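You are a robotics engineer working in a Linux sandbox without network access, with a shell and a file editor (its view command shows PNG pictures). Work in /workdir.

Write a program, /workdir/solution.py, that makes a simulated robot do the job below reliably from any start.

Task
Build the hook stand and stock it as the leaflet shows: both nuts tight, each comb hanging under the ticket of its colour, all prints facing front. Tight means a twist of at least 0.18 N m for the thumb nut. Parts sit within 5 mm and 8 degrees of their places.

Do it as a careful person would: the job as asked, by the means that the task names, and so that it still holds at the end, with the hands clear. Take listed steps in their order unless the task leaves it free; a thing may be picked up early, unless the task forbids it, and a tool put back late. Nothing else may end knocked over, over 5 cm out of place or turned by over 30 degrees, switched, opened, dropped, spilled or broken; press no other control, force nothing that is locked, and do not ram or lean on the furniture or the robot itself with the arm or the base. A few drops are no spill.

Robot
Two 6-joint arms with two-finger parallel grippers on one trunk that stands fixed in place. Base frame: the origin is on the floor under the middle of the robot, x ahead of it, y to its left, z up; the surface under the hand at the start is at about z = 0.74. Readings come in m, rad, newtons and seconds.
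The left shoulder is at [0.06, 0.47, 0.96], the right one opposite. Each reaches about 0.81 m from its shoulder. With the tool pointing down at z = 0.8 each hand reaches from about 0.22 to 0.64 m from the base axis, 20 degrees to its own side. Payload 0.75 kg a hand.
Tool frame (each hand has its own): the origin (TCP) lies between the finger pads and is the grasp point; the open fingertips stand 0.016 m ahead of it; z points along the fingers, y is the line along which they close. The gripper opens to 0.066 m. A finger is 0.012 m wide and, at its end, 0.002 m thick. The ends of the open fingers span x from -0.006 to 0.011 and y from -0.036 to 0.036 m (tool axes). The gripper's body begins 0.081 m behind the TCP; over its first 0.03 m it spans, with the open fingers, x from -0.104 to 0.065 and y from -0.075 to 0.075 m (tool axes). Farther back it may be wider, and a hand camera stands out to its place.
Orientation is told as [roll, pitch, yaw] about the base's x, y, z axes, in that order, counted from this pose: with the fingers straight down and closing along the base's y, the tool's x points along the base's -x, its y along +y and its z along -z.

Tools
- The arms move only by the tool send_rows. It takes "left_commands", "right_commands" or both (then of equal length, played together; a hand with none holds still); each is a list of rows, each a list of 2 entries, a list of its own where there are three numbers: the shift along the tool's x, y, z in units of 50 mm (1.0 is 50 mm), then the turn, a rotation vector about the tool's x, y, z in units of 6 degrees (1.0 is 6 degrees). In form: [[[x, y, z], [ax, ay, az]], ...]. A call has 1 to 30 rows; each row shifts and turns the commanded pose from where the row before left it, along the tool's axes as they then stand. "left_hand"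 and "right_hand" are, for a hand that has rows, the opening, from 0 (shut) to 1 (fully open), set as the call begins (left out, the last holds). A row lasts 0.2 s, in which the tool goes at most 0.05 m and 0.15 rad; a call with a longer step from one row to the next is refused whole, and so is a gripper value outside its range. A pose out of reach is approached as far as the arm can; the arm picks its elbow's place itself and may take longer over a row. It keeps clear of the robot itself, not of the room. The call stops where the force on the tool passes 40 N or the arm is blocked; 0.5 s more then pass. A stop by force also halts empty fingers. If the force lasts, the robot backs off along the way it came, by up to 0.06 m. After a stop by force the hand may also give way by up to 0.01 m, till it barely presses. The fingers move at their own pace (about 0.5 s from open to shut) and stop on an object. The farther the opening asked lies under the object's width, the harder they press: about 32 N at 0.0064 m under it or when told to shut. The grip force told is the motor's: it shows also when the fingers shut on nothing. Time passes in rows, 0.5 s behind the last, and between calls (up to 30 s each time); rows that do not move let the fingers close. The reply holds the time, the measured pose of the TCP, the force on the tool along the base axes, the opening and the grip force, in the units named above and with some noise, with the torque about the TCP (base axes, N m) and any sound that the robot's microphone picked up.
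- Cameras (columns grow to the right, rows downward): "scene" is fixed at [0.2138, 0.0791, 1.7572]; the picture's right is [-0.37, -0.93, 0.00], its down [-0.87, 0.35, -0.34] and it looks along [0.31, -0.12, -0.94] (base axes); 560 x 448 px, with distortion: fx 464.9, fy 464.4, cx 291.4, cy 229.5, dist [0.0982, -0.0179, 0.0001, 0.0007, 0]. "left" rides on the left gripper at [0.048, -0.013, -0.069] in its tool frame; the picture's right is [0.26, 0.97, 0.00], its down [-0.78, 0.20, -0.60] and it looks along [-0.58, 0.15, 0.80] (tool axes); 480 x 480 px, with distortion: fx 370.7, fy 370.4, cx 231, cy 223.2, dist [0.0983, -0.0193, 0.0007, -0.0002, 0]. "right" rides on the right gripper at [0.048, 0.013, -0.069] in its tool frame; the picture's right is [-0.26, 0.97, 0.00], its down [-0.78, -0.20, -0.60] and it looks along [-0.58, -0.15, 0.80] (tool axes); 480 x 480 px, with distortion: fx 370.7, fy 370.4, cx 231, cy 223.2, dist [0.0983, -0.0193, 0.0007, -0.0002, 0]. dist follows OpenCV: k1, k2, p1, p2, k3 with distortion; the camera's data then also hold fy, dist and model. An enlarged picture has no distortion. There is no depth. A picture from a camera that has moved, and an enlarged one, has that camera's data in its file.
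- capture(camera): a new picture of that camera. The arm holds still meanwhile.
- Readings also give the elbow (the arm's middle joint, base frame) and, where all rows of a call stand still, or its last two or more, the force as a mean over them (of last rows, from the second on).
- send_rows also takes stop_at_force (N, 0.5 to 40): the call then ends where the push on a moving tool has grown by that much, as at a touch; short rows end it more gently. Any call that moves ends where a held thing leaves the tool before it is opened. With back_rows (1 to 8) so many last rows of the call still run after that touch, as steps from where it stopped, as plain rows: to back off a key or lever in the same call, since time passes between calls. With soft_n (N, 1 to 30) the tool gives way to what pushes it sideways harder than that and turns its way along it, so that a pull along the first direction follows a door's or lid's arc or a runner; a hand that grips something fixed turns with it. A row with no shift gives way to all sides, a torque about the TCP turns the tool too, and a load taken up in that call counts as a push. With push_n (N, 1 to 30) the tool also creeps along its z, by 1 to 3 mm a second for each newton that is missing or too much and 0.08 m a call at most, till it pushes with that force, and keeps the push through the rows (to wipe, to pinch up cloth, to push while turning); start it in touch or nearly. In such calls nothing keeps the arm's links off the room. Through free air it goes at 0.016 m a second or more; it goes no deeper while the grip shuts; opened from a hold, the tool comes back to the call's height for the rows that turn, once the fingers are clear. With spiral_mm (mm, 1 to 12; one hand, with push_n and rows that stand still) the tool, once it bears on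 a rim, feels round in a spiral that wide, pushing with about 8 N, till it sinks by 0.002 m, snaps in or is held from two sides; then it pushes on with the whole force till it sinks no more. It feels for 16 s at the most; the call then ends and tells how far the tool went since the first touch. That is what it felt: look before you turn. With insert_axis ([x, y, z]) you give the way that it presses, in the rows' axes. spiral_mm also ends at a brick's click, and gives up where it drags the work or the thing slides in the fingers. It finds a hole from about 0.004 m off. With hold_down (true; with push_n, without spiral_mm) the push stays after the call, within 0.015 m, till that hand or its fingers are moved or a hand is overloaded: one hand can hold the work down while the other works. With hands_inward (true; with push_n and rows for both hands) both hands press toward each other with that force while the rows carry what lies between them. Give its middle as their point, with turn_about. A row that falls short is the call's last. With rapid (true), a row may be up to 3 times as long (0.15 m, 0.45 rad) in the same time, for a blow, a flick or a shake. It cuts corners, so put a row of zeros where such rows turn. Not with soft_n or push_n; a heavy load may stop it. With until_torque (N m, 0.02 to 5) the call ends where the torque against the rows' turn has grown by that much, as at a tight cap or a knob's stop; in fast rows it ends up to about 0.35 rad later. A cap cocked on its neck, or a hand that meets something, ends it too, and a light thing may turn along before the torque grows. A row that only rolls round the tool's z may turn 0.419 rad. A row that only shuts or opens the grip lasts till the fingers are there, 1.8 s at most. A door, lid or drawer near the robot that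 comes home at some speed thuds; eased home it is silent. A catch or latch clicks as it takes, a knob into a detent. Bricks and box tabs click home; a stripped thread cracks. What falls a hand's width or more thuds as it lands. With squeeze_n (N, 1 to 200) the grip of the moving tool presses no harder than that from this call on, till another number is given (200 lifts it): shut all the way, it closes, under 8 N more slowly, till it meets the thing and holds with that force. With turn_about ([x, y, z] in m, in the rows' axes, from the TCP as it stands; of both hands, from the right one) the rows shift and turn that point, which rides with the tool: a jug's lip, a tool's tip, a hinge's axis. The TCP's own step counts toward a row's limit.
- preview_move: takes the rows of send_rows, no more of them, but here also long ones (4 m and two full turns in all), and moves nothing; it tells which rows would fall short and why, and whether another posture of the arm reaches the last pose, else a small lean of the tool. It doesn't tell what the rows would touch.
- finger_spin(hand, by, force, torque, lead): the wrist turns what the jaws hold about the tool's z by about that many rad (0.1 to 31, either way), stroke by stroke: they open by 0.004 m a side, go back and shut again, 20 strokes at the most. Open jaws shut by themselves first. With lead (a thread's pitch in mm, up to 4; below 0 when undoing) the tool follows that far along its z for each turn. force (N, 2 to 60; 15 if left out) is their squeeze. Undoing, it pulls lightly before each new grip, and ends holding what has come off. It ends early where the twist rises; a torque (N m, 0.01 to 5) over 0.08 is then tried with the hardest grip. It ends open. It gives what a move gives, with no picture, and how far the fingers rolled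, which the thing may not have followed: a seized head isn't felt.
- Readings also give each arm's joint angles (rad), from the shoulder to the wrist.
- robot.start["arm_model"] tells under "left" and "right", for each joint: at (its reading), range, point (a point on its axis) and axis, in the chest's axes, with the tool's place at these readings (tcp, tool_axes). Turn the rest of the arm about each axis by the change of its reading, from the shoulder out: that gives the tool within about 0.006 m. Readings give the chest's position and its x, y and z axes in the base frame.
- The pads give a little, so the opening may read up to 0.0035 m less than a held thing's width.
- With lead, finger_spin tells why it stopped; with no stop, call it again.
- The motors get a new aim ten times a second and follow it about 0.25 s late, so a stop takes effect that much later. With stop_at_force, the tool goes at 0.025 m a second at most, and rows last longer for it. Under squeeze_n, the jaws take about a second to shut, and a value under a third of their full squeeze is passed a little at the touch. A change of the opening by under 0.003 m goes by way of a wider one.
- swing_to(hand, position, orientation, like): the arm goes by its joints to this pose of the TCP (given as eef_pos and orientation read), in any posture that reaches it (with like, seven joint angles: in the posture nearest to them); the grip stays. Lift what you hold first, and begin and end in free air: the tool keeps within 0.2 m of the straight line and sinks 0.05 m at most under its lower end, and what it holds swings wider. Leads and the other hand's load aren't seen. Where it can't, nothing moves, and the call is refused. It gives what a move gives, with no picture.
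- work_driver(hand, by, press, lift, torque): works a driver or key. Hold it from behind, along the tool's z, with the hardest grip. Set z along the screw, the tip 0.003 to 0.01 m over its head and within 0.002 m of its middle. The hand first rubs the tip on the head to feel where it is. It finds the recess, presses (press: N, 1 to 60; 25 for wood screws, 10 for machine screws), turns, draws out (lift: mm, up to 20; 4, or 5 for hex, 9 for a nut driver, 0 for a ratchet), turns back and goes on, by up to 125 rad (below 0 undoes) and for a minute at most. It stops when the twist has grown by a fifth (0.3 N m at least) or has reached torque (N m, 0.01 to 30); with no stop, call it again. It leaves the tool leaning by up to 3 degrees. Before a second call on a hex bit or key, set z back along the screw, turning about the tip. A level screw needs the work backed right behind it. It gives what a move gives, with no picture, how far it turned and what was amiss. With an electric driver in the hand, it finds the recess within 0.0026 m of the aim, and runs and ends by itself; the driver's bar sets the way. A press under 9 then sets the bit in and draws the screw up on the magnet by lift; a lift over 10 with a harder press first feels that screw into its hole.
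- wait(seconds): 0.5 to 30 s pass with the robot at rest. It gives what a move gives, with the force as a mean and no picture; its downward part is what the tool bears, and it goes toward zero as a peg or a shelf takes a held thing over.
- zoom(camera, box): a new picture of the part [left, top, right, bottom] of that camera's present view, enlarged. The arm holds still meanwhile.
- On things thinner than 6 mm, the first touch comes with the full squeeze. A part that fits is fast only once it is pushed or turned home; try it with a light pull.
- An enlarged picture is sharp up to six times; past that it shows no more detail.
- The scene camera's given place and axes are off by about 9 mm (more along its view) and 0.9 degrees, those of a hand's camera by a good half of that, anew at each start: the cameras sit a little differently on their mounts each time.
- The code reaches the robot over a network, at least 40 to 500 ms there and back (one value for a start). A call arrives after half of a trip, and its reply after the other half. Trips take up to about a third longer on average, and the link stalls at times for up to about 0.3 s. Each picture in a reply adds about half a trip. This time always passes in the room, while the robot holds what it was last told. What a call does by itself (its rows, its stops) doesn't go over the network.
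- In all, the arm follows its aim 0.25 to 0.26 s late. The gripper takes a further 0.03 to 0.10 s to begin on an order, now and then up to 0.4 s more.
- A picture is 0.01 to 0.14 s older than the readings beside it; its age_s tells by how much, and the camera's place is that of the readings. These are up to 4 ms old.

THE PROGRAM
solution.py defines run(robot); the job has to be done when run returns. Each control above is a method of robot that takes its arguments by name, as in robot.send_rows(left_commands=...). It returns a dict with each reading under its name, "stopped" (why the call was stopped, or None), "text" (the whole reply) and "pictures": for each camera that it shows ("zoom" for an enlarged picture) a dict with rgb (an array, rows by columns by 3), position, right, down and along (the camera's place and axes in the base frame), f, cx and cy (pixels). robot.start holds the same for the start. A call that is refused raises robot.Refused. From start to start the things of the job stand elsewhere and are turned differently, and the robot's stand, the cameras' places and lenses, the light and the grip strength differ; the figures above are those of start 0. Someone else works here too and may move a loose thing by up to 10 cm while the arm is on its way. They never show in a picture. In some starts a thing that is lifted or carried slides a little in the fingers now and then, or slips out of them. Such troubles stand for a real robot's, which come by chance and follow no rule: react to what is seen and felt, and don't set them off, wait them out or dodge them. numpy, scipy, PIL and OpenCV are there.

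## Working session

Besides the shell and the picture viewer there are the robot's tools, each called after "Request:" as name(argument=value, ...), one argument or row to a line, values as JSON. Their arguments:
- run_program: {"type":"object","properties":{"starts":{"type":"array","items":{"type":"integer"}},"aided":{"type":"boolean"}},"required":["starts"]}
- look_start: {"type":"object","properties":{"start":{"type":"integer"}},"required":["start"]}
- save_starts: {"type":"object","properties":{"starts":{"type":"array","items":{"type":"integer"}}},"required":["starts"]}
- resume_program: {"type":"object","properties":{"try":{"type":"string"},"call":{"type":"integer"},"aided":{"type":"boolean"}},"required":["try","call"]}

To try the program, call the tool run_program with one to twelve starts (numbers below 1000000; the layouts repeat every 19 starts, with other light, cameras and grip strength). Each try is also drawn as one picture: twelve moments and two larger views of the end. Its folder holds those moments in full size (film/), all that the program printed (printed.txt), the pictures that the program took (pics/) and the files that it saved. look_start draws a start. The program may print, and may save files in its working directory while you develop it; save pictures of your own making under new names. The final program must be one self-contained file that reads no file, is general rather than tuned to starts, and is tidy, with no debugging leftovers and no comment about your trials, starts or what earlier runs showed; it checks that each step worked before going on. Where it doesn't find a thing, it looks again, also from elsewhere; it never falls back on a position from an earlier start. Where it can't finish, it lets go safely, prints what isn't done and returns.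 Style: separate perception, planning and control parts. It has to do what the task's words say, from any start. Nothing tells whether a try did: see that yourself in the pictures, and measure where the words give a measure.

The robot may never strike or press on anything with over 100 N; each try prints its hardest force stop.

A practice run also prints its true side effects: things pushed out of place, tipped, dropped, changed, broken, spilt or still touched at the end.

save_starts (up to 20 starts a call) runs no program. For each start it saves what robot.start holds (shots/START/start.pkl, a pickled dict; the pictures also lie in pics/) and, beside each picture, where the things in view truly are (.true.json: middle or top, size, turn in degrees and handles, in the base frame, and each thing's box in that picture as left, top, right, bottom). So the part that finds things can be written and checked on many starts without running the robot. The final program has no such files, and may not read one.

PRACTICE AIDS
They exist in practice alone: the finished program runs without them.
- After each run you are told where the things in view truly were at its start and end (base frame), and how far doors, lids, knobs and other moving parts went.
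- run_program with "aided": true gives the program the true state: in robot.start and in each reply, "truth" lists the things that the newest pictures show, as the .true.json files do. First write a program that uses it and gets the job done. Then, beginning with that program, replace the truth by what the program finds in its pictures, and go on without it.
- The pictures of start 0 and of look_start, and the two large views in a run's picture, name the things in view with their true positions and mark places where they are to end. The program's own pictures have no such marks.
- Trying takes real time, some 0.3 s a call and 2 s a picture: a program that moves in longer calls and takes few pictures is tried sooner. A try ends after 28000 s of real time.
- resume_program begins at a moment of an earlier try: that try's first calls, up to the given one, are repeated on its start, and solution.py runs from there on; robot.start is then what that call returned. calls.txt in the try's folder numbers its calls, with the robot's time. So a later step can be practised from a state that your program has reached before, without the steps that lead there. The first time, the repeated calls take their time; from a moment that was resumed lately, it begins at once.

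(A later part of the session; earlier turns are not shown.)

```bash
cd /workdir; cat src/e_plan.py
```

```text
# ======================================================================================
# Planning: grasps, routes for the parts, paths for the arms, places to watch from
# ======================================================================================

STANDOFF, LOOK_WIDTH = 45 * MM, 56 * MM

Grasps = namedtuple("Grasps", "poses widths costs")
# A part goes from where it is to a place: the hand's pose on the part, and how wide the jaws open at either end.
Move = namedtuple("Move", "cost part arm grasp width place openings")


def back(distance):
    return pose((0, 0, -distance))


class Blocks:
    """Shapes at their places as six-sided blocks, each with the room that it wants round it."""

    def __init__(self, items):
        self.corners = np.concatenate([apply(T, shape.hulls) for shape, T, _ in items])
        self.normals = np.concatenate([shape.hull_normals @ T[:3, :3].T for shape, T, _ in items])
        self.room = np.concatenate([np.full(len(shape.hulls), room * MM) for shape, _, room in items])
        self.low, self.high = self.corners.min(1), self.corners.max(1)

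    @classmethod
    def of(cls, frames):
        return cls([(frame.shape, frame.world, 0) for frame in frames])

    def clearance(self, other, far=12 * MM):
        """The least gap to other blocks beyond the room wanted, or far if it is more than that."""
        room = self.room[:, None] + other.room
        rough = np.maximum(self.low[:, None] - other.high, other.low - self.high[:, None]).max(2)
        i, j = np.nonzero(rough - room < far)
        if not len(i):
            return far
        own, their = self.normals[i], other.normals[j]
        skew = unit(cross(own[:, :3, None], their[:, None, :3]).reshape(-1, 9, 3) + 1e-9)
        axes = np.concatenate([own, their, skew], 1).transpose(0, 2, 1)
        own, their = self.corners[i] @ axes, other.corners[j] @ axes
        gaps = np.maximum(own.min(1) - their.max(1), their.min(1) - own.max(1)).max(1)
        return min(far, (np.maximum(gaps, rough[i, j]) - room[i, j]).min())


class Planner:
    """Chooses how things are to be done; it moves nothing."""
    RELAY_COST, CONTENT = 2.5, 4.5

    def __init__(self, world, arms, eyes):
        self.world, self.arms, self.eyes = world, arms, eyes
        self.grasp_sets, self.reserved = {}, []

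    def other(self, arm):
        return self.arms[1 - self.arms.index(arm)]

    def obstacles(self, without=None, also=()):
        world = self.world
        things = [thing for thing in world.things() if without not in thing.chain()]
        held = [arm.held for arm in self.arms if arm.hand not in also]
        return Blocks.of([thing for thing in things if thing not in held] + world.bounds + list(also))

    @staticmethod
    def gripper(arm, T, width, room=(6.0, 1.5)):
        fingers = [(finger.shape, T @ pose((0, sign * width / 2, 0)), room[1])
                   for finger, sign in zip(arm.fingers, (1, -1))]
        return [(arm.hand.shape, T, room[0])] + fingers

    def body(self, arm, T, width, room=(6.0, 1.5)):
        limbs = arm.links.chain(arm.calibration.true_joints(T))
        root = arm.calibration.mounts()[0]
        return self.gripper(arm, T, width, room) + [(limb.shape, root @ P, 15) for limb, P in zip(arm.limbs, limbs)]

    def grasps(self, part):
        """All poses of a hand on a part in which it touches the part with the fingertips alone."""
        if part.kind not in self.grasp_sets:
            found, blocks = [], Blocks([(part.shape, np.eye(4), 0)])
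            pinch = PINCH * (UP if part.kind == "nut" else 1)
            for site, flip, angle in itertools.product(KINDS[part.kind].sites, (1, -1), range(0, 360, 10)):
                across, along = site.axis * flip, rot(site.axis * angle * DEG) @ -UP
                rotation = np.column_stack([np.cross(across, along), across, along])
                T, width = pose(np.multiply(site.point, MM) - rotation @ pinch, rotation), site.width * MM
                trials = [(0, width + 2 * MM)] + [(d * MM, width + 10 * MM) for d in (0, 15, 30)]
                if all(Blocks(self.gripper(self.arms[0], T @ back(d), w, (5.0, 0.3))).clearance(blocks, MM) > 0
                       for d, w in trials):
                    found.append((T, width, site.cost))
            self.grasp_sets[part.kind] = Grasps(*map(np.array, zip(*found)))
        return self.grasp_sets[part.kind]

    def efforts(self, arm, part, place):
        """For each grasp, how awkward it is to hold the part at a place; infinite where the arm cannot."""
        grasps, seat = self.grasps(part).poses, place.pose()
        hands = seat @ grasps
        strain = arm.strain(np.stack([hands, hands @ back(STANDOFF), place.pose(place.length) @ grasps])).max(0)
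        tilt = np.arccos(np.clip(-hands[:, 2, 2], -1, 1))
        lever = apply(seat, part.shape.balance) - hands[:, :3, 3] - hands[:, :3, :3] @ PINCH
        torque = np.abs((cross(lever, UP) * hands[:, :3, 1]).sum(1)) * KINDS[part.kind].weight / (30 * MM)
        allowed = (strain < 1) & (tilt < 1.6)
        if part.kind == "nut" and place.depth:
            allowed &= grasps[:, 2, 2] < -0.999
        return np.where(allowed, 2.5 * strain ** 2 + 0.4 * tilt ** 2 + torque, np.inf)

    def room(self, arm, part, place, grasp, width, obstacles, picking):
        """What the nearness of other things costs at one end of a move, and the best opening there."""
        hand = place.pose() @ grasp
        marks = np.union1d(place.marks[1:], [place.length / 2])
        least = min(Blocks(self.body(arm, place.pose(s) @ grasp, width)).clearance(obstacles) for s in marks)
        if picking:
            looking = Blocks(self.body(arm, hand @ back(STANDOFF), max(LOOK_WIDTH, width + 10 * MM), (10.0, 5.0)))
            least = min(least, looking.clearance(obstacles))
        options = [(np.inf, 0.0)]
        for extra, cost in ((18 * MM, 0.0), (10 * MM, 0.25)) if least > 0 else ():
            opening = min(width + extra, arm.FULL_WIDTH)
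            gap = min(least, *(Blocks(self.body(arm, hand @ back(d * MM), opening)).clearance(obstacles)
                               for d in (0, 12, 28, 45)))
            if gap > 0:
                options.append((cost + 1.5 * (1 - gap / (12 * MM)) ** 2, opening))
        return min(options)

    def choices(self, part, source, target):
        """Arms, grasps and turns that can take a part from one place to another, the easiest first."""
        found, extra = [], self.grasps(part).costs
        for arm in self.arms:
            first = self.efforts(arm, part, source) + extra
            for turn in part.turns if np.isfinite(first).any() else ():
                place = target.turned(target.seat @ turn)
                costs = first + self.efforts(arm, part, place)
                found += [(costs[index], arm, index, place) for index in np.nonzero(np.isfinite(costs))[0]]
        return sorted(found, key=lambda choice: choice[0])

    def move(self, part, source, target, obstacles):
        """The best move between two places, or None."""
        grasps, best, picks = self.grasps(part), None, {}
        for cost, arm, index, place in self.choices(part, source, target)[:150]:
            if best and cost > best.cost - 0.3:
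                break
            grasp, width = grasps.poses[index], grasps.widths[index]
            if (arm, index) not in picks:
                picks[arm, index] = self.room(arm, part, source, grasp, width, obstacles, True)
            pick_cost, pick_opening = picks[arm, index]
            if cost + pick_cost < (best.cost if best else np.inf):
                place_cost, place_opening = self.room(arm, part, place, grasp, width, obstacles, False)
                if cost + pick_cost + place_cost < (best.cost if best else np.inf):
                    best = Move(cost + pick_cost + place_cost, part, arm, grasp, width, place,
                                (pick_opening, place_opening))
        return best

    def source(self, part, obstacles):
        """The place that a part must be taken from, or None if something lies over it."""
        source = part.place.turned(part.local)
        lifts = np.arange(source.depth + 8 * MM, source.length, 6 * MM)
        free = all(Blocks([(part.shape, source.pose(s), 0)]).clearance(obstacles, MM) > -MM for s in lifts)
        return source if free else None

    def route(self, part, target):
        """The first move on the best way of a part to a place, by way of another place if need be; or None."""
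        obstacles = self.obstacles(part)
        source = self.source(part, obstacles)
        best = source and self.move(part, source, target, obstacles)
        if source and not (best and best.cost < self.CONTENT):
            relays = [place for place in self.world.targets(part.kind) if part.kind != "nut" and place
                      and not self.world.sitting(place, part.kind) and gap_between(place.pose(), target.pose())[0] > 0.01]
            detour = self.detour(part, source, relays + self.spots(part, obstacles), target, obstacles)
            if detour and not (best and best.cost < detour.cost):
                return detour
        return best

    def detour(self, part, source, relays, target, obstacles):
        """The move to the best of these places from which the part can go on to the target."""
        extra = self.grasps(part).costs
        ends = [{arm: np.min([self.efforts(arm, part, end.turned(end.seat @ turn)) for turn in turns], 0) + extra
                 for arm in self.arms} for end, turns in ((source, part.turns[:1]), (target, part.turns))]
        ranked, best = [], None
        for relay in relays:
            there = {arm: np.min([self.efforts(arm, part, relay.turned(relay.seat @ turn)) for turn in part.turns], 0)
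                     for arm in self.arms}
            cost = sum(min((end[arm] + there[arm]).min() for arm in self.arms) for end in ends)
            ranked.append((cost + self.RELAY_COST + (not relay.depth) * KINDS[part.kind].weight, relay))
        for cost, relay in sorted(ranked, key=lambda entry: entry[0])[:25]:
            if cost == np.inf or (best and cost > best.cost - 1.0):
                break
            first = self.move(part, source, relay, obstacles)
            second = first and self.move(part, first.place, target, obstacles)
            if second and not (best and best.cost < first.cost + second.cost + self.RELAY_COST):
                best = first._replace(cost=first.cost + second.cost + self.RELAY_COST)
        return best

    def spots(self, part, obstacles):
        """Free places on the table and the mats where a part can be set down."""
        world, found = self.world, []
        if part.kind in ("panel", "comb", "ticket", "sign"):
            return found
        lies = [T for T in part.lies if tilt_of(T) < (0.01 if part.kind != "hook" else 1.6)]
        yaws, step = {"bar": ((0, 90), 35), "hook": (range(0, 360, 60), 95)}.get(part.kind, ((0,), 45))
        across = [*range(-5, 470, step), *range(-5 - step, -440, -step), -458, 470]
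        for x, y, yaw, lie in itertools.product(range(-136, 130, step), across, yaws, lies):
            T = world.table.world @ at(x, y, 0, yaw) @ lie
            corners = apply(T, part.shape.bounds)
            middle = corners.mean(0)
            corners += unit(corners - middle) * 10 * MM
            grounds = [world.ground(corner) for corner in corners]
            kit = apply(inv(world.table.world), corners) / MM
            if np.ptp(grounds) < MM and kit[:, 0].min() > TABLE_FRONT and kit[:, 1].min() > TABLE_END:
                T = shifted(T, UP * (grounds[0] - TABLE_HEIGHT))
                blocks = Blocks([(part.shape, shifted(T, UP * 15 * MM), 14)])
                if all(blocks.clearance(others, MM) > 0 for others in [obstacles, *self.reserved]):
                    found.append(Place(world.table, inv(world.table.world) @ T))
        return found

    def posture(self, arm, joints, width):
        """An arm on its way, with what it holds."""
        upper, fore, T = arm.calibration.chain(joints)
        items = self.gripper(arm, T, width, (6.0, 3.0)) + [(limb.shape, P, 15) for limb, P in zip(arm.limbs, (upper, fore))]
        return Blocks(items + ([(arm.held.shape, T @ arm.held.local, 4)] if arm.held else []))

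    def path(self, arm, goal, width):
        """Postures that lead to the goal with straight, free legs between them; or None."""
        obstacles, ends = self.obstacles(also=self.other(arm).body), [arm.joints, goal]
        tight = [min(self.posture(arm, end, width).clearance(obstacles) - MM, 0) for end in ends]
        if tight[1] < -5 * MM:
            return None
        nodes = ends + [via for end in ends for via in self.vias(arm, end)] + [self.parking(arm)]
        marks = [apply(arm.calibration.tool(end), PINCH) for end in ends]

        def free(a, b):
            shift, turn = gap_between(arm.links.tool(a), arm.links.tool(b))
            count = int((shift + 0.17 * turn + 0.1 * np.abs(b - a).max()) / (12 * MM)) + 2
            for share in sorted(np.linspace(0, 1, count), key=lambda share: (share * 7 + 0.5) % 1):
                joints = a + (b - a) * share
                tip = apply(arm.calibration.tool(joints), PINCH)
                need = min(20 * MM, *(least + 0.3 * max(np.linalg.norm(tip - mark) - 15 * MM, 0)
                                      for least, mark in zip(tight, marks)))
                if self.posture(arm, joints, width).clearance(obstacles, 21 * MM) < need:
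                    return False
            return True

        def length(a, b):
            return 0.3 + np.abs((b - a) * [2, 2, 1.5, 0.7, 0.7, 0.7]).max()

        done, queue = set(), [(0.0, 0.0, [0])]
        while queue:
            _, cost, trail = heapq.heappop(queue)
            if trail[-1] in done or (len(trail) > 1 and not free(nodes[trail[-2]], nodes[trail[-1]])):
                continue
            if trail[-1] == 1:
                return [nodes[k] for k in trail[1:]]
            done.add(trail[-1])
            for k in set(range(len(nodes))) - done:
                total = cost + length(nodes[trail[-1]], nodes[k])
                heapq.heappush(queue, (total + (k != 1) * length(nodes[k], goal), total, trail + [k]))
        return None

    @staticmethod
    def vias(arm, joints):
        """Postures above and behind a posture, with the hand turned the same way."""
        T = arm.calibration.tool(joints)
        inward = unit((arm.links.shoulder - T[:3, 3] + T[:3, 2] * arm.links.hand) * [1, 1, 0])
        shifts = [UP * up + inward * pull for up, pull in ((0.04, 0.005), (0.09, 0.02), (0.15, 0.05), (0.24, 0.12))]
        shifts += [-T[:3, 2] * 0.06, [-0.06, 0, 0.02], inward * 0.12 + UP * 0.06]
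        vias = [arm.calibration.joints_for(shifted(T, shift)) for shift in shifts]
        return [via for via in vias if arm.links.strain(via) < 1.3 and np.abs(via - joints).max() < 1.3]

    def parking(self, arm):
        """A folded posture in which the arm hides least of the table from the scene camera."""
        spots = np.array(list(itertools.product(np.arange(0.25, 0.7, 0.04), np.arange(-0.56, 0.57, 0.04), [0.76])))
        camera, options = self.eyes.scene_camera.world, []
        seen = apply(inv(camera), spots)
        for waist in (-0.3, 0.1, 0.5, 0.9, 1.3, 1.7):
            joints = np.array([arm.sign * waist, -0.6, 1.95, 0.0, 1.6, 0.0])
            body = [Frame("", T, None, frame.shape) for frame, T in zip(arm.body, arm.links.chain(joints))]
            hidden = (Caster(camera, body).cast(seen[:, :2] / seen[:, 2:])[0] < 8).sum()
            options.append((hidden + 3 * waist, joints))
        return min(options, key=lambda option: option[0])[1]

    def viewpoints(self, arm, point, distances, heights):
        """Poses of a hand whose camera looks at a point: the easiest one for each place of the camera."""
        found = []
        for distance, height, bearing in itertools.product(distances, heights, range(0, 360, 20)):
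            along = about_z(bearing * DEG) @ about_y(height * DEG) @ X
            right = unit(np.cross(along, UP))
            camera = pose(point - along * distance, np.column_stack([right, np.cross(along, right), along]))
            hands = np.array([camera @ at(yaw=roll) for roll in range(0, 360, 30)]) @ inv(arm.camera.local)
            strain = arm.strain(hands) + 0.1 * np.abs(arm.calibration.true_joints(hands) - arm.joints).max(1)
            found += [[hands[k] for k in np.argsort(strain)[:4] if strain[k] < 0.9]]
        return [hands for hands in found if hands]

    def inspections(self, arm):
        """Poses, well clear of all things, from which a hand's camera sees its own side of the kit in different ways."""
        obstacles, chosen = self.obstacles(also=self.other(arm).body), []
        for x, y in ((0, 290), (110, 280), (60, 120), (0, 210)):
            point = apply(self.world.table.world, np.array([x, arm.sign * y, 20]) * MM)
            hands = [T for group in self.viewpoints(arm, point, (0.27,), (45, 65)) for T in group
                     if Blocks(self.body(arm, T, arm.FULL_WIDTH, (45.0, 45.0))).clearance(obstacles, MM) > 0]
            if hands:
                postures = arm.calibration.true_joints(np.array(hands))
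                known = arm.calibration.true_joints(np.array([arm.hand.world, *chosen]))
                novelty = np.linalg.norm(postures[:, None] - known, axis=2).min(1)
                chosen.append(hands[np.argmin(np.abs(novelty - 1.3) + arm.links.strain(postures))])
        return chosen

    def lookout(self, watcher, part, place, avoid=None):
        """Where the free hand best sees a held part at the mouth of a place; None if it may stay where it is."""
        worker, eyes = self.other(watcher), self.eyes
        hands = [place.pose(s) @ inv(part.local) for s in (0, place.length)]
        hands += [hands[0] @ back(STANDOFF)] + [hands[0] @ at(yaw=yaw) for yaw in (-70, 70) if part.kind == "nut"]
        busy = Blocks([item for T in hands for item in self.body(worker, T, 0.04, (12.0, 12.0))])
        obstacles, tips = self.obstacles(also=worker.body), apply(place.pose(place.depth), part.tips)
        free = {part: eyes.doubt_of(part), worker.hand: doubt(2, 0.3), watcher.hand: doubt(2, 0.3),
                place.parent: eyes.doubt_of(place.parent)}
        subjects = [part, *(thing for thing in place.parent.chain() if thing is not self.world.table)]
        scenery = [thing for thing in eyes.scenery() if thing not in watcher.body]
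        fit = Fit([eyes.lenses[worker], *eyes.foreseen(None, tips)], subjects, scenery, free, limit=80)
        known, now = np.eye(24) + 0.3 * fit.foresee(), watcher.hand.local

        def blur(T):
            watcher.hand.local = T
            fit.views = eyes.foreseen(watcher, tips)
            fit.normal = known + fit.foresee()
            watcher.hand.local = now
            return np.mean([np.linalg.norm(fit.spread(part, place.parent, tip)[:3] * [1, 1, 0.5]) for tip in part.tips])

        def clear(T):
            blocks = Blocks(self.body(watcher, T, watcher.FULL_WIDTH, (22.0, 22.0)))
            return blocks.clearance(obstacles, MM) > 0 and blocks.clearance(busy, MM) > 0

        options = [(0.8 * blur(now), None)] if clear(now) and avoid is None else []
        for hands in self.viewpoints(watcher, tips.mean(0), (0.2, 0.3), (12, 30, 50)):
            T = next(filter(clear, hands), None)
            if T is not None and (avoid is None or gap_between(T, avoid)[0] > 0.06):
                options.append((blur(T), T))
        if not options:
            raise Trouble(f"there is no place from which to watch the {part.name}")
        return min(options, key=lambda option: option[0])[1]
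```

```bash
cd /workdir; cat src/f_arm.py
```

```text
# ======================================================================================
# Control: the arms
# ======================================================================================

class Links:
    """Kinematics of an arm with waist, shoulder, elbow and a wrist whose three axes meet."""

    def __init__(self, model, chest):
        self.used = [i for i, (low, high) in enumerate(model["range"]) if high > low]
        points, axes, angles = (np.array(model[key])[self.used] for key in ("point", "axis", "at"))
        self.signs = np.where([True, False, False, True, False, True], np.sign(axes[0, 2]), 1.0)
        self.limits = np.array(model["range"])[self.used]
        self.shoulder = points[1] + chest
        upper = points[2] - points[1]
        self.upper, self.fore = np.linalg.norm(upper), np.linalg.norm(points[4] - points[2])
        self.hand = np.linalg.norm(model["tcp"] - points[4])
        self.crook = np.arctan2(upper @ about_z(angles[0] * self.signs[0])[:, 0], upper[2]) - angles[1]

    def chain(self, joints):
        """Poses of the upper arm, the forearm and the tool."""
        waist = about_z(joints[0])
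        upper, fore = waist @ about_y(joints[1] + self.crook), waist @ about_y(joints[1] + joints[2])
        tool = fore @ about_z(joints[3]) @ about_y(joints[4]) @ about_z(joints[5])
        elbow = self.shoulder + upper[:, 2] * self.upper
        tcp = elbow + fore[:, 2] * self.fore + tool[:, 2] * self.hand
        return pose(self.shoulder, upper), pose(elbow, fore), pose(tcp, tool)

    def tool(self, joints):
        return self.chain(joints)[2]

    def jacobian(self, joints):
        upper, fore, tool = self.chain(joints)
        axes = np.array([UP, upper[:3, 1], fore[:3, 1], fore[:3, 2], fore[:3, :3] @ about_z(joints[3])[:, 1], tool[:3, 2]])
        levers = [tool[:3, 3] - self.shoulder] * 2 + [tool[:3, 3] - fore[:3, 3]] + [tool[:3, 2] * self.hand] * 3
        return np.hstack([cross(axes, np.array(levers)), axes]).T

    def joints_for(self, T):
        """The postures with the elbow up and the wrist bent down; the arm is straight if a pose is too far."""
        x, y, z = np.moveaxis(T[..., :3, 3] - T[..., :3, 2] * self.hand - self.shoulder, -1, 0)
        cosine = (x * x + y * y + z * z - self.upper ** 2 - self.fore ** 2) / (2 * self.upper * self.fore)
        waist, bend = np.arctan2(y, x), np.arccos(np.clip(cosine, -1, 1))
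        lean = (np.arctan2(np.hypot(x, y), z)
                - np.arctan2(self.fore * np.sin(bend), self.upper + self.fore * np.cos(bend)))
        cw, sw, cp, sp = (f(angle)[..., None] for angle in (waist, lean + bend) for f in (np.cos, np.sin))
        outward, sideways = cw * T[..., 0, :3] + sw * T[..., 1, :3], cw * T[..., 1, :3] - sw * T[..., 0, :3]
        across, along = cp * outward - sp * T[..., 2, :3], sp * outward + cp * T[..., 2, :3]
        return np.stack([waist, lean - self.crook, bend + self.crook, np.arctan2(sideways[..., 2], across[..., 2]),
                         np.arccos(np.clip(along[..., 2], -1, 1)), np.arctan2(along[..., 1], -along[..., 0])], -1)

    def strain(self, joints):
        """0 for an easy posture, 1 where the arm is as stretched or a joint as far turned as may be used."""
        margins = np.minimum(joints - self.limits[:, 0], self.limits[:, 1] - joints).min(-1)
        return np.max([(1.0 - joints[..., 2] + self.crook) / 0.6, (0.6 - joints[..., 4]) / 0.35,
                       (0.4 - margins) / 0.3, (np.abs(joints[..., 3]) - 1.3) / 0.8, 0 * margins], 0)


class Calibration:
    """Where the tool truly is for a reading: joint offsets, sag and the arm's place, learnt from pictures."""
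    NOISE = doubt(0.8, 0.15).sizes

    def __init__(self, links):
        self.links = links
        self.values = np.zeros(19)
        root = doubt((12, 12, 3), (0.3, 0.3, 0.7)).sizes
        self.covariance = np.diag(np.concatenate([[0.025] * 6, [0.02] * 4, root, [0.4 * DEG] * 3]) ** 2)
        self.last, self.rest = np.full(6, 9.0), np.zeros(6)

    def loads(self, joints):
        """What the offsets and the weight of the outer arm add to each joint, for each of their values."""
        drop = self.links.jacobian(joints)[2]
        return np.hstack([np.eye(6), np.diag(-drop / [1, 0.5, 0.3, 0.2, 0.2, 1])[:, 1:5]])

    def offsets(self, joints):
        nearness = np.exp(-np.sum((joints - self.last) ** 2) / 0.3)
        return self.loads(joints) @ self.values[:10] + self.rest * nearness

    def mounts(self):
        shoulder = pose(self.links.shoulder)
        return twisted(shoulder, self.values[10:16]) @ inv(shoulder), pose(rotation=rot(self.values[16:]))

    def chain(self, joints):
        (root, tip), (upper, fore, tool) = self.mounts(), self.links.chain(joints + self.offsets(joints))
        return root @ upper, root @ fore, root @ tool @ tip

    def tool(self, joints):
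        return self.chain(joints)[2]

    def true_joints(self, T):
        root, tip = self.mounts()
        return self.links.joints_for(inv(root) @ T @ inv(tip))

    def joints_for(self, T):
        """What the joints read when the tool is truly at this pose."""
        joints = true = self.true_joints(T)
        for _ in range(2):
            joints = true - self.offsets(joints)
        return joints

    def effects(self, joints):
        T, root = self.tool(joints), np.eye(6)
        root[:3, 3:] = cross(np.eye(3), T[:3, 3] - self.links.shoulder).T
        return np.hstack([self.links.jacobian(joints) @ self.loads(joints), root, np.eye(6)[:, 3:] @ T[:3, :3]])

    def uncertainty(self, joints):
        """The doubt of the tool's place at a posture."""
        effects = np.kron(np.eye(2), self.tool(joints)[:3, :3].T) @ self.effects(joints)
        return Doubt(np.sqrt(np.diag(effects @ self.covariance @ effects.T) + 2 * self.NOISE ** 2), np.eye(4))

    def learn(self, joints, seen, trusted):
        """Takes in the tool's place as seen; only a well seen place in a new posture teaches the whole model."""
        self.rest = np.zeros(6)
        if trusted and np.abs(joints - self.last).max() > 0.08:
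            effects = self.effects(joints)
            gain = self.covariance @ effects.T @ np.linalg.inv(
                effects @ self.covariance @ effects.T + np.diag(self.NOISE ** 2))
            self.values += gain @ twist_between(self.tool(joints), seen)
            self.covariance -= gain @ effects @ self.covariance
        self.last = joints.copy()
        self.rest = wrap(self.true_joints(seen) - joints - self.offsets(joints))


class Arm:
    """One arm with its gripper and camera. Its frames tell where they truly are.

    The joints stop short of their command by their friction. So the command carries a lead in the direction in
    which each joint last turned, and the lag that was left after the last move.
    """
    SLACK = np.array([2.0, 15, 4, 2, 2, 2]) * 1e-3
    FULL_WIDTH = 0.066
    STILL = [[0.0, 0.0, 0.0], [0.0, 0.0, 0.0]]

    def __init__(self, robot, side):
        self.robot, self.side, self.sign = robot, side, 1 if side == "left" else -1
        self.links = Links(robot.start["arm_model"][side], np.array(robot.start["chest position"]))
        self.calibration = Calibration(self.links)
        self.hand = Frame(f"{side} hand", np.eye(4), None, SHAPES[f"{side} hand"])
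        self.fingers = [Frame(name, np.eye(4), self.hand, SHAPES[name]) for name in ("first finger", "second finger")]
        self.limbs = [Frame(name, np.eye(4), None, SHAPES[name]) for name in ("upper arm", "forearm")]
        self.held = self.joints = self.width = self.reply = None
        self.read(robot.start)
        self.command, self.lead, self.lag = self.joints.copy(), np.zeros(6), np.zeros(6)
        self.told_mount = inv(self.links.tool(self.joints)) @ camera_pose(robot.start["pictures"][side])
        self.camera = Frame(f"{side} camera", self.told_mount, self.hand)

    @property
    def body(self):
        return self.limbs + [self.hand] + self.fingers

    def strain(self, T):
        return self.links.strain(self.calibration.true_joints(T))

    def read(self, reply):
        """Takes the joint angles from a reply, made finer by the tool's pose that it tells."""
        roll, pitch, yaw = reply[f"{self.side}_orientation"]
        told = pose(reply[f"{self.side}_eef_pos"], about_z(yaw) @ about_y(pitch) @ rot([roll, 0, 0]) @ about_y(np.pi))
        self.width, self.reply = reply[f"{self.side}_width"], reply
        self.match(np.array(reply[f"{self.side}_joint angles"])[self.links.used] * self.links.signs, told, 8.0)

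    def read_picture(self, picture):
        """Joints creep while they wait; a picture tells where they have got to."""
        self.match(self.joints, camera_pose(picture) @ inv(self.told_mount), 2.0)

    def match(self, joints, told, weight):
        weights = np.repeat([weight, 1.0], 3)
        jacobian = self.links.jacobian(joints) * weights[:, None]
        error = twist_between(self.links.tool(joints), told) * weights
        self.joints = joints + np.linalg.solve(jacobian.T @ jacobian + 0.003 * weight * np.eye(6), jacobian.T @ error)
        self.place_frames()

    def place_frames(self):
        self.limbs[0].local, self.limbs[1].local, self.hand.local = self.calibration.chain(self.joints)
        for finger, sign in zip(self.fingers, (1, -1)):
            finger.local = pose((0, sign * self.width / 2, 0))

    def rows_to(self, aim, pace=1.0):
        """Rows that take the motors' command straight to these joint angles."""
        poses = [self.links.tool(joints) for joints in np.linspace(self.command, aim, 9)]
        shift, turn = np.max([gap_between(a, b) for a, b in zip(poses, poses[1:])], 0) * 8
        count = int(max(shift / 0.044, turn / 0.135) / pace) + 1
        poses = [self.links.tool(joints) for joints in np.linspace(self.command, aim, count + 1)]
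        self.command = np.array(aim)
        steps = [inv(a) @ b for a, b in zip(poses, poses[1:])]
        return [[(step[:3, 3] / 0.05).tolist(), (rotvec(step[:3, :3]) / (6 * DEG)).tolist()] for step in steps]

    def send(self, rows, width=None, **options):
        if width is not None:
            options[f"{self.side}_hand"] = float(np.clip(width / self.FULL_WIDTH, 0, 1))
        for first in range(0, len(rows), 30):
            self.read(self.robot.send_rows(**{f"{self.side}_commands": rows[first:first + 30]}, **options))
            if self.reply["stopped"]:
                self.forget_command()
                raise Trouble(f"the {self.side} arm was stopped: {self.reply['stopped']}")
        self.lag = self.command - self.joints - self.lead

    def forget_command(self):
        self.command, self.lead, self.lag = self.joints.copy(), np.zeros(6), np.zeros(6)

    def set_width(self, width):
        lag = self.lag
        self.send([self.STILL], width)
        self.lag = lag

    def lead_for(self, change):
        """Joints that turn back must first take up the slack of their friction; gives what that adds."""
        before, self.lead = self.lead, np.where(np.abs(change) > 5e-4, np.sign(change) * self.SLACK, self.lead)
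        return self.lead - before

    def rows_along(self, path, pace):
        rows, last, lag = [], self.joints, self.lag
        for joints in path:
            if np.abs(self.lead_for(joints - last)).max() > 0.01 and np.abs(joints - last).max() > 0.01:
                rows += self.rows_to(last + lag + self.lead)
            lag = lag * np.exp(-np.sum((joints - last) ** 2))
            rows += self.rows_to(joints + lag + self.lead, pace)
            last = joints
        return rows

    def follow(self, path, pace=1.0, width=None):
        """Goes through these postures."""
        rows = self.rows_along(path, pace)
        self.send(rows + [self.STILL] * (len(rows) > 4), width)

    def line(self, *poses):
        """Postures along straight lines from the hand's place through these poses."""
        path, last = [], self.hand.world
        for T in poses:
            twist = twist_between(last, T)
            count = int(max(np.linalg.norm(twist[:3]) / 0.02, np.linalg.norm(twist[3:]) / 0.1)) + 1
            path += [self.calibration.joints_for(twisted(last, twist * k / count)) for k in range(1, count + 1)]
            last = T
        path = np.array(path)
        if self.links.strain(path).max() > 1.5 or np.abs(np.diff([self.joints, *path], axis=0)).max() > 0.8:
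            raise Trouble(f"the {self.side} arm cannot go straight there")
        return path

    def step_to(self, T, point=PINCH, lean=0.5 * DEG):
        """A short move that puts a point of the hand right and leaves a slight lean as it is."""
        now = self.hand.world
        turn = twist_between(now, T)[3:]
        rotation = rot(turn * (np.linalg.norm(turn) > lean)) @ now[:3, :3]
        self.follow(self.line(pose(apply(T, point) - rotation @ point, rotation)), 0.5)

    def ease(self, lag):
        """Takes back the push that has built up since the command had this lag."""
        self.send(self.rows_to(self.joints + self.lead + lag))
```

```bash
cd /workdir; cat src/g_skills.py src/h_job.py
```

```text
# ======================================================================================
# Control: taking parts and putting them in
# ======================================================================================

class Hands:
    """Carries out the planner's moves, looking before and after each touch."""

    def __init__(self, world, arms, eyes, planner):
        self.world, self.arms, self.eyes, self.planner = world, arms, eyes, planner

    def go(self, arm, goal, width=None):
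        """Takes an arm to a posture; the other arm makes way if it has to."""
        widest, other = max(arm.width, width or 0), self.planner.other(arm)
        path = self.planner.path(arm, goal, widest)
        if path is None and not other.held:
            for joints in self.planner.path(other, self.planner.parking(other), other.width) or ():
                other.follow([joints])
            path = self.planner.path(arm, goal, widest)
        if path is None:
            raise Trouble(f"there is no free way for the {arm.side} arm")
        for joints in path:
            arm.follow([joints], 0.7 if arm.held else 1.0, width)

    def travel(self, arm, T, width=None):
        self.go(arm, arm.calibration.joints_for(T), width)

    def park(self, *arms):
        for arm in arms or self.arms:
            if np.abs(arm.joints - self.planner.parking(arm)).max() > 0.1:
                self.go(arm, self.planner.parking(arm))

    def approach(self, arm, part, grasp, opening):
        """Brings the open fingers round a part."""
        planned = part.world
        self.travel(arm, planned @ grasp @ back(STANDOFF), max(LOOK_WIDTH, opening))
        for distances in ((STANDOFF, 24 * MM, 14 * MM), (8 * MM, 3 * MM, 0.0)):
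            views = [self.eyes.capture(arm)]
            if not part.place.depth:
                views += self.eyes.zooms(None, [apply(part.world @ grasp, PINCH)], 0.2)
            if not self.eyes.sight(views, part):
                if distances[0] == STANDOFF:
                    raise Missing(part)
                continue
            shift, turn = gap_between(planned @ grasp, part.world @ grasp)
            if shift > 10 * MM or turn > 12 * DEG:
                raise Trouble(f"the {part.name} lies otherwise than thought")
            for distance in distances:
                if distance == STANDOFF:
                    arm.follow(arm.line(part.world @ grasp @ back(STANDOFF - 8 * MM)), 0.5, opening)
                else:
                    arm.step_to(part.world @ grasp @ back(distance))
        for _ in range(2):
            if np.linalg.norm(apply(arm.hand.world, PINCH) - apply(part.world @ grasp, PINCH)) > 1.8 * MM:
                arm.step_to(part.world @ grasp)

    def pick(self, move):
        arm, part = move.arm, move.part
        self.approach(arm, part, move.grasp, move.openings[0])
        arm.set_width(0.0)
        if not -5 * MM < arm.width - move.width < 3.5 * MM:
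            self.withdraw(arm, move.openings[0])
            raise Trouble(f"the fingers did not close on the {part.name} as they should")
        source, hand = part.place.turned(part.local), arm.hand.world
        lifts = [shifted(hand, source.offset(s)) for s in source.marks[1:]]
        self.take_hold(arm, part, move.grasp)
        arm.follow(arm.line(*lifts), 0.25)

    @staticmethod
    def take_hold(arm, part, grasp):
        """Notes that a part is held: the pads have centred it and turned it square to themselves."""
        part.attach(arm.hand)
        part.place, arm.held = None, part
        error = twist_between(pose(PINCH), part.local @ grasp @ pose(PINCH)) * [1, 0, 1, 0, 1, 0]
        part.local = twisted(pose(PINCH), error) @ inv(grasp @ pose(PINCH))

    def withdraw(self, arm, opening):
        arm.set_width(opening)
        arm.follow(arm.line(arm.hand.world @ back(STANDOFF)), 0.35)

    def watch(self, arm, part, place, wide):
        """Measures a held part against a place with all three cameras."""
        eyes, watcher = self.eyes, self.planner.other(arm)
        tips = (apply(part.world, part.tips) + apply(place.pose(place.depth), part.tips)) / 2
        views = eyes.zooms(None, tips, eyes.FIELD) + eyes.zooms(watcher, tips, eyes.FIELD)
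        views += [eyes.capture(watcher)] if wide else []
        if not eyes.sight(views + [eyes.capture(arm)], part, [place.parent]):
            raise Missing(part)

    @staticmethod
    def offsets(part, place):
        """How far each tip of a held part lies beside the way."""
        return apply(part.world, part.tips) - apply(place.pose(place.progress(part)), part.tips)

    def glide(self, arm, part, place, distances):
        """Steps along the way; a small error is only partly taken out, lest the sticky joints hunt."""
        point = apply(part.local, part.tips.mean(0))
        lean = min(0.5 * DEG, 0.5 * MM / (np.ptp(part.tips, axis=0).max() / 2 + 1e-6))
        for distance in distances:
            error = self.offsets(part, place).mean(0)
            aim = shifted(place.pose(distance), 0.3 * error * (np.linalg.norm(error) < 1.5 * MM))
            arm.step_to(aim @ inv(part.local), point, lean)

    def line_up(self, arm, part, place):
        """Brings a held part to just before the mouth of a place."""
        for attempt in range(4):
            steps = place.depth + np.array([30, 20, 13, 8.5, 5.5, 3.5]) * MM
            self.glide(arm, part, place, steps[steps < place.progress(part) - MM])
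            if not attempt:
                self.watch(arm, part, place, False)
            for _ in range(3):
                error, distance = np.linalg.norm(self.offsets(part, place), axis=1).max(), place.progress(part)
                if error < (0.8 + 0.25 * attempt) * MM * place.play:
                    return
                if distance > place.depth + 0.8 * MM:
                    self.glide(arm, part, place, [max(distance - MM, place.depth + 0.3 * MM)])
            self.glide(arm, part, place, [place.depth + 14 * MM])
        raise Trouble(f"the {part.name} could not be lined up")

    def push_home(self, arm, part, place):
        """Goes on along the way till the part is home or stuck, and eases off; gives the distance that is left."""
        stalls, lag = 0, arm.lag
        for _ in range(30):
            before = place.progress(part)
            inside = place.depth - before
            step = 3 * MM if inside < 5 * MM or stalls else np.clip(before - MM, 3 * MM, 9 * MM)
            if inside < 1.5 * MM or place.play > 1:
                self.glide(arm, part, place, [before - step])
            else:
                arm.step_to(shifted(arm.hand.world, place.offset(before - step) - place.offset(before)))
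            after = place.progress(part)
            stalls = stalls + 1 if before - after < 0.35 * step else 0
            lag = lag if stalls else arm.lag
            if stalls >= (1 if after < 1.5 * MM else 3) or after < (0.8 * MM if place.play > 1 else -1.5 * MM):
                break
        if stalls:
            arm.ease(lag)
        return place.progress(part)

    def insert(self, arm, part, place):
        watcher, tried = self.planner.other(arm), None
        self.travel(arm, place.pose(place.length) @ inv(part.local))
        for attempt in range(4):
            if attempt % 2 == 0:
                lookout = self.planner.lookout(watcher, part, place, tried)
                if lookout is not None:
                    self.travel(watcher, lookout, watcher.FULL_WIDTH)
                tried = watcher.hand.world
            self.watch(arm, part, place, True)
            self.line_up(arm, part, place)
            if self.push_home(arm, part, place) < 3 * MM or (part.kind == "nut"):
                return
            self.watch(arm, part, place, False)
            if place.progress(part) < 3 * MM:
                return
            self.glide(arm, part, place, [*place.marks[place.marks > place.progress(part)]])
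        raise Trouble(f"the {part.name} does not go in")

    def set_down(self, arm, part, place):
        self.travel(arm, place.pose(place.length) @ inv(part.local))
        views = [self.eyes.capture(arm)] + self.eyes.zooms(None, [part.world[:3, 3]], 3 * part.shape.radius)
        if not self.eyes.sight(views, part):
            raise Missing(part)
        self.glide(arm, part, place, [12 * MM, 6 * MM])
        self.push_home(arm, part, place)

    def release(self, move):
        arm, part, place = move.arm, move.part, move.place
        if place.depth:
            self.world.put(part, place)
        else:
            self.world.lay(part, shifted(place.pose(), self.offsets(part, place).mean(0)))
        arm.held = None
        self.withdraw(arm, move.openings[1])

    def check(self, arm, part, place):
        """Looks at a part that was let go."""
        eyes, points = self.eyes, apply(part.world, np.vstack([part.shape.middle, part.tips]))
        views = eyes.zooms(None, points, eyes.FIELD) + [eyes.capture(arm)]
        views += eyes.zooms(self.planner.other(arm), points, eyes.FIELD) if place.depth else []
        if not eyes.sight(views, part):
            raise Missing(part)

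    def carry(self, move):
        arm, part, place = move.arm, move.part, move.place
        self.pick(move)
        if place.depth:
            self.insert(arm, part, place)
        else:
            self.set_down(arm, part, place)
        self.release(move)
        self.check(arm, part, place)


# ======================================================================================
# The job
# ======================================================================================

class Job:
    def __init__(self, robot):
        self.world, self.arms = World(), [Arm(robot, side) for side in ("left", "right")]
        self.eyes = Eyes(robot, self.world, self.arms)
        self.planner = Planner(self.world, self.arms, self.eyes)
        self.hands = Hands(self.world, self.arms, self.eyes, self.planner)

    def survey(self):
        world, eyes = self.world, self.eyes
        for arm in self.arms:
            arm.follow([self.planner.parking(arm)], width=arm.FULL_WIDTH)
        views = eyes.find_kit()
        eyes.check_holders(views)
        for part in world.parts:
            if not part.parent:
                eyes.search(views, part)

    def calibrate(self):
        for arm in self.arms:
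            looks = []
            for T in self.planner.inspections(arm):
                self.hands.travel(arm, T, arm.FULL_WIDTH)
                looks.append((self.eyes.capture(arm), arm.joints))
            if not self.eyes.calibrate(arm, looks):
                raise Trouble(f"the {arm.side} hand's camera does not see the kit")
            self.hands.park(arm)
```

```bash
cd /workdir; cat dev/hooks.py dev/base0.py dev/t_search.py exp/e8.py exp/e9.py dev/sheet.py; ls runs; ls runs/011_start3 runs/011_start3/pics; cat runs/011_start3/calls.txt
```

```text
# ---------------------------------------------------------------- development only
import pickle, time, io, os, traceback
np.set_printoptions(precision=1, suppress=True, linewidth=220)
U = np.array([1e3, 1e3, 1e3, 57.3, 57.3, 57.3])
DEV = dict(calls=0, looks=0, truth={}, t=0.0, t0=time.time(), job=None, save=True)


class _P(pickle.Pickler):
    def persistent_id(self, o):
        if isinstance(o, type) and globals().get(o.__name__) is o and o.__module__ == Frame.__module__: return ("class", o.__name__)
        if isinstance(o, Shape):
            for k, v in SHAPES.items():
                if v is o: return ("shape", k)
        if isinstance(o, Spy): return ("robot", 0)
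        if isinstance(o, np.ndarray) and o.ndim == 3 and o.shape[0] > 300 and o.shape[1] > 300 and o.dtype == np.float32:
            return ("image", DEV.setdefault("images", {}).get(id(o)))
        if o is DEV["job"].planner.grasp_sets: return ("dict", 0)


def dump(name, what):
    with open(name, "wb") as f: _P(f).dump(what)


def undump(name, robot=None):
    class _U(pickle.Unpickler):
        def persistent_load(self, p):
            k, v = p
            if k == "image":
                f = v and (v if v.startswith("/") else os.path.dirname(name) + "/pics/" + v)
                if not f or not os.path.exists(f): return None
                return cv2.GaussianBlur(cv2.imread(f)[..., ::-1].astype(np.float32), (0, 0), 0.8)
            return {"class": lambda: globals()[v], "shape": lambda: SHAPES[v], "robot": lambda: robot, "dict": dict}[k]()
    return _U(open(name, "rb")).load()


class Spy:
    Refused = None
    def __init__(self, robot):
        self.robot, self.start, self.Refused = robot, robot.start, robot.Refused
        self.note(robot.start)
    def note(self, r):
        DEV["t"] = r.get("time_s", DEV["t"])
        if r.get("truth"): DEV["truth"] = r["truth"]
    def __getattr__(self, name):
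        def call(**kw):
            r = getattr(self.robot, name)(**kw)
            DEV["calls"] += 1; self.note(r)
            if r.get("pictures"): DEV["last_pic"] = f"{DEV['calls'] - DEV.get('first', 0):03d}_{next(iter(r['pictures']))}.png"
            if r.get("stopped"): say("STOPPED", name, r["stopped"])
            for line in r["text"].splitlines():
                if "sound" in line.lower() or "heard" in line.lower() or "microphone" in line.lower(): say("SOUND", line)
            if name in ("finger_spin",) or "push_n" in kw or "until_torque" in kw: say(name, {k: v for k, v in kw.items() if "commands" not in k}, "|".join(l for l in r["text"].splitlines() if not l.startswith(("left_", "right_", "chest", "time_s"))))
            return r
        return call


def say(*a):
    print(f"[{DEV['calls']} {DEV['t']:.0f}s {time.time() - DEV['t0']:.0f}r]", *a, flush=True)


def wrap_(cls, name):
    def deco(f):
        old = getattr(cls, name)
        setattr(cls, name, lambda self, *a, **k: f(old, self, *a, **k))
    return deco


def brief(T): return np.r_[T[:3, 3] * 1e3, yaw_of(T) / DEG, tilt_of(T) / DEG]


@wrap_(Eyes, "take")
def _(old, self, arm, reply):
    v = old(self, arm, reply); v.name = DEV.get("last_pic"); DEV.setdefault("images", {})[id(v.image)] = v.name
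    return v


@wrap_(Eyes, "measure")
def _(old, self, views, focus=(), scale=1.0):
    DEV["looks"] += 1; n = DEV["looks"]; t = time.process_time()
    if DEV["save"]: dump(f"look{n:03d}.pkl", (DEV["job"], views, focus, scale))
    frames = [a.hand for a in self.arms] + [p for p in dict.fromkeys([*focus, self.world.base]) if p.parent]
    before = [f.local for f in frames]
    fit = old(self, views, focus, scale); DEV["fit"] = fit
    moves = [f"{f.name} {twist_between(b, f.local) * U}" for f, b in zip(frames, before) if np.abs(b - f.local).max() > 2e-4]
    say(f" look{n} x{scale}", " ".join(f"{getattr(v, 'name', '')[:-4]}:{fit.support(view=v):.2f}/{fit.count(view=v)}" for v in views),
        "|", " ".join(f"{p.name}:{fit.seen[p]:.2f}/{fit.count(p)}" for p in focus), "|", "; ".join(moves), f"{time.process_time() - t:.1f}s")
    return fit


@wrap_(Eyes, "search")
def _(old, self, views, part):
    t = time.process_time(); DEV["looks"] += 1
    if DEV["save"]: dump(f"look{DEV['looks']:03d}.pkl", (DEV["job"], views, part, None))
    r = old(self, views, part); say(f" search{DEV['looks']}", part.name, r and brief(part.world), f"{time.process_time() - t:.1f}s"); return r


@wrap_(Hands, "carry")
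def _(old, self, m):
    H, P = m.part.world @ m.grasp, m.place.pose() @ m.grasp
    say("CARRY", m.part.name, m.arm.side, f"cost {m.cost:.2f} width {m.width * 1e3:.0f} open {np.array(m.openings) * 1e3} from", brief(m.part.world), "to", brief(m.place.pose()),
        "depth", round(m.place.depth * 1e3), "z", H[:3, 2] * 10, P[:3, 2] * 10, "xz", H[2, 0].round(1), f"strain {m.arm.strain(H):.2f} {m.arm.strain(P):.2f}")
    old(self, m)
    say(" done; misfit", np.array(m.place.misfit(m.part)) * [1e3, 57.3])


@wrap_(Arm, "step_to")
def _(old, self, T, point=PINCH, *a):
    old(self, T, point, *a); p = self.held; place = DEV.get("place")
    extra = f"s {place.progress(p) * 1e3:.1f} off {Hands.offsets(p, place).ravel() * 1e3}" if p and place and p.kind != "base" else ""
    say("   step err", (apply(self.hand.world, point) - apply(T, point)) * 1e3, f"{gap_between(T, self.hand.world)[1] / DEG:.1f}d", "lag", self.lag * 1e3, "F", np.array(self.reply[self.side + "_ft_force"]), extra)


@wrap_(Arm, "set_width")
def _(old, self, w):
    old(self, w); say(f"  width {w * 1e3:.1f} -> {self.width * 1e3:.1f} force {self.reply[self.side + '_gripper_force']}")


for _n in ("insert", "set_down"):
    @wrap_(Hands, _n)
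    def _(old, self, arm, part, place):
        DEV["place"] = place; return old(self, arm, part, place)


@wrap_(Hands, "watch")
def _(old, self, arm, part, place, *a):
    old(self, arm, part, place, *a)
    say(f"  watch: s {place.progress(part) * 1e3:.1f} off", self.offsets(part, place).ravel() * 1e3, f"turn {place.misfit(part)[1] / DEG:.1f}", "spread", DEV["fit"].spread(part, place.parent, part.tips[0]) * U * 10)


for _n in ("path", "lookout", "route"):
    @wrap_(Planner, _n)
    def _(old, self, *a, _n=_n, **k):
        t = time.process_time(); r = old(self, *a, **k); t = time.process_time() - t
        if _n == "path": say("  path", a[0].side, r and len(r), f"{t:.1f}s")
        if _n == "lookout": say("  lookout", r is not None and (r @ a[0].camera.local)[:3, 3] * 1e3 - a[2].pose()[:3, 3] * 1e3, f"{t:.1f}s")
        if _n == "route": say(" route", a[0].name, r and round(r.cost, 2), f"{t:.1f}s")
        return r


def checkpoint(tag=""):
    dump(f"state{DEV['calls']:04d}.pkl", DEV["job"]); say("CHECKPOINT", DEV["calls"], tag)


def begin(robot, state=None):
    spy = Spy(robot)
    if state:
        DEV["job"] = job = undump(state, spy); DEV["calls"] = DEV["first"] = int(state[-8:-4])
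        if KEEP_NUMBERS: DEV["first"] = 0
    else:
        DEV["job"] = job = Job(spy)
    return job


KEEP_NUMBERS = False
import sys,glob; sys.path.insert(0,'/workdir/dev')
from common import *
from sheet import sheet
g=load(*sorted(f[9:] for f in glob.glob('/workdir/src/*.py'))); globals().update({k:v for k,v in g.items() if not k.startswith('__')})
np.set_printoptions(precision=2,suppress=True,linewidth=200)
U=np.array([1e3,1e3,1e3,57.3,57.3,57.3])
OFF=[(0,0),(-.1,-.1),(0,0),(0,-.1),(-.1,.05),(-.05,0),(-.1,0),(-.05,0),(-.05,.1),(-.1,.05),(-.05,.1),(-.05,0),(0,.05),(-.05,.05),(-.05,.1),(0,-.05),(-.05,-.1),(-.05,0),(-.05,.05)]
class Fake:
    def __init__(s,n): s.start=pickle.load(open(f'/workdir/shots/{n}/start.pkl','rb')); s.truth=json.load(open(f'/workdir/shots/{n}/pics/000_scene.true.json'))['things']
    def capture(s,camera): return {'pictures':{camera:s.start['pictures'][camera]}}
    def zoom(s,camera,box):
        p=dict(s.start['pictures'][camera]); v=View(p,None); k=v.size[0]/(box[2]-box[0])
        f=p['f']*k; lo=v.flats(np.array([(box[0]+box[2])/2,(box[1]+box[3])/2])); c=v.size/2-lo*f
        G=np.stack(np.meshgrid(*map(np.arange,v.size)),-1); im=cv2.remap(p['rgb'],np.float32(v.pixels((G-c)/f)),None,cv2.INTER_CUBIC)
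        q={k:p[k] for k in('position','right','down','along')}; q.update(rgb=im,f=f,cx=c[0],cy=c[1]); return {'pictures':{'zoom':q}}
class Replay:
    """pictures of a run, in order"""
    Refused=Exception
    def __init__(s,run):
        s.dir=f'/workdir/runs/{run}'; s.start=pickle.load(open(f'/workdir/shots/{int(run.split("start")[1])%19}/start.pkl','rb')); s.files=[f for f in sorted(glob.glob(s.dir+'/pics/*.png')) if '/000_' not in f]
    def capture(s,**k):
        f=s.files.pop(0); p=json.load(open(f[:-4]+'.json')); p['rgb']=cv2.imread(f)[...,::-1]; return {'pictures':{'x':p},'text':''}
    zoom=capture
def dev():
    exec(compile(open('/workdir/dev/hooks.py').read(),'hooks','exec'),g); globals().update({k:v for k,v in g.items() if not k.startswith('__')}); g['DEV']['save']=False
    np.set_printoptions(precision=2,suppress=True,linewidth=200); return g
def draw(view,edges,scale=1):
    view.rgb=np.uint8(view.image.clip(0,255)); return overlay(g,view,edges,scale)
from base0 import *
globals().update({k:v for k,v in dev().items() if k[:2]!='__'})
ims=[]
for run in sys.argv[1:]:
    r=Replay(run); j=undump(glob.glob(r.dir+'/state*')[0],r); DEV['job']=j; w=j.world; e=j.eyes
    views=e.find_kit(); print(run)
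    print([(p.name,round(Fit(views,[p],e.scenery(),{p:doubt(1e-3,1e-3)}).refine((1,)),2)) for p in w.parts if p.place])
    e.check_holders(views)
    for p in w.parts:
        if not p.parent: print(e.search(views,p))
    f=Fit(views,w.things()[1:],e.scenery(),{e.scene_camera:doubt(1e-3,1e-3)}); f.refine((1,))
    ims+=[draw(v,f.edges) for v in views[1:]]
sheet(ims,'pics/a.png',4)
def run(robot):
    job=begin(robot)
    job.survey(); say('kit',brief(job.world.table.world)); checkpoint('survey')
    job.calibrate()
    for a in job.arms: say(a.side,twist_between(a.told_mount,a.camera.local)*U,a.calibration.values*1e3)
    checkpoint('calibrated')
def run(robot):
    job=begin(robot)
    for arm in job.arms: arm.follow([job.planner.parking(arm)], width=arm.FULL_WIDTH)
    checkpoint('parked')
    job.eyes.find_kit(); say('kit',brief(job.world.table.world))
import cv2,glob,sys,numpy as np,os
def sheet(fs,out,cols=4,size=None):
    ims=[]
    for f in fs:
        i=cv2.imread(f) if isinstance(f,str) else f
        if size: i=cv2.resize(i,(int(i.shape[1]*size/i.shape[0]),size),interpolation=cv2.INTER_AREA)
        if isinstance(f,str): cv2.putText(i,os.path.basename(f)[:-4],(3,14),0,0.5,(0,255,255),1)
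        ims.append(i)
    H=max(i.shape[0] for i in ims); W=max(i.shape[1] for i in ims)
    rows=(len(ims)+cols-1)//cols
    M=np.zeros((rows*H,min(cols,len(ims))*W,3),np.uint8)
    for k,i in enumerate(ims): M[k//cols*H:k//cols*H+i.shape[0],k%cols*W:k%cols*W+i.shape[1]]=i
    cv2.imwrite(out,M)
if __name__=='__main__':
    sheet(sys.argv[3:],'/workdir/pics/a.png',int(sys.argv[1]),int(sys.argv[2]))
002_start0
003_start0
004_start0
005_start0
006_start0
007_start0
008_start1
008_start13
008_start8
009_start8
010_start1
010_start8
011_start1
011_start10
011_start14
011_start15
011_start16
011_start3
011_start5
011_start7
runs/011_start3:
calls.txt
film
film.png
pics
printed.txt
solution.py
state0002.pkl

runs/011_start3/pics:
000_left.json
000_left.png
000_right.json
000_right.png
000_scene.json
000_scene.png
004_scene.json
004_scene.png
005_zoom.json
005_zoom.png
006_zoom.json
006_zoom.png
007_zoom.json
007_zoom.png
1 3.5 s send_rows
2 5.5 s send_rows
3 5.7 s capture
4 6.7 s zoom
5 7.0 s zoom
6 7.4 s zoom
```

View /workdir/start0/pics/000_scene.png

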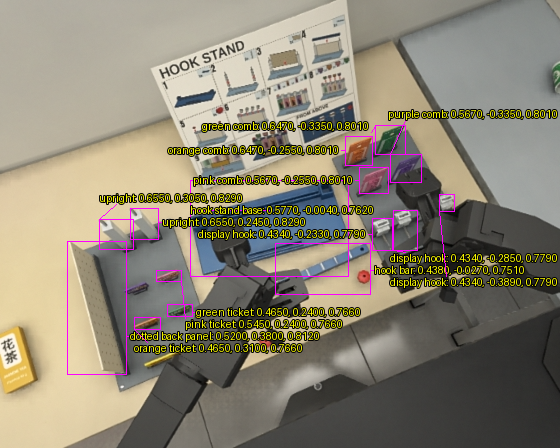

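```bash
cd /workdir; ls runs/009_start8/pics | grep png | head -12; head -20 runs/009_start8/calls.txt; cat dev/common.py; cat runs/011_start3/printed.txt
```

```text
000_left.png
000_right.png
000_scene.png
1 2.9 s send_rows
2 8.8 s send_rows
3 10.1 s send_rows
4 11.4 s send_rows
5 17.1 s wait
6 19.1 s send_rows
7 21.0 s send_rows
8 22.9 s send_rows
9 24.8 s send_rows
10 26.8 s send_rows
11 28.8 s send_rows
12 30.7 s send_rows
13 34.1 s send_rows
14 35.5 s send_rows
15 36.8 s send_rows
16 42.5 s wait
17 44.5 s send_rows
18 46.4 s send_rows
19 48.4 s send_rows
20 50.3 s send_rows
import pickle,sys,os,time,json
def load(*files):
    g={'__name__':'sol'}
    for f in files: exec(compile(open('/workdir/'+f).read(),f,'exec'),g)
    return g
def overlay(g,view,edges_list,scale=1,good=True):
    import numpy as np,cv2
    im=cv2.resize(np.ascontiguousarray(view.rgb[...,::-1]),None,fx=scale,fy=scale,interpolation=cv2.INTER_CUBIC)
    for e in edges_list:
        if e.view is not view: continue
        px=view.project(g['apply'](e.thing.world,e.points))
        tr=e.matches(e.moved(),np.hypot(2.5,0.5e-3*e.scale))[1] if e.offsets is not None else np.ones(len(px))
        for p,t in zip(px,tr):
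            cv2.circle(im,tuple(int(v) for v in ((p+0.5)*scale-0.5)*8),9,(0,255,0) if t>0.4 else (0,0,255),-1,cv2.LINE_AA,3)
    return im
[2 6s 3r] CHECKPOINT 2 parked
[6 6s 10r] kit [470.1 -97.5 740.    0.4   0. ]
```

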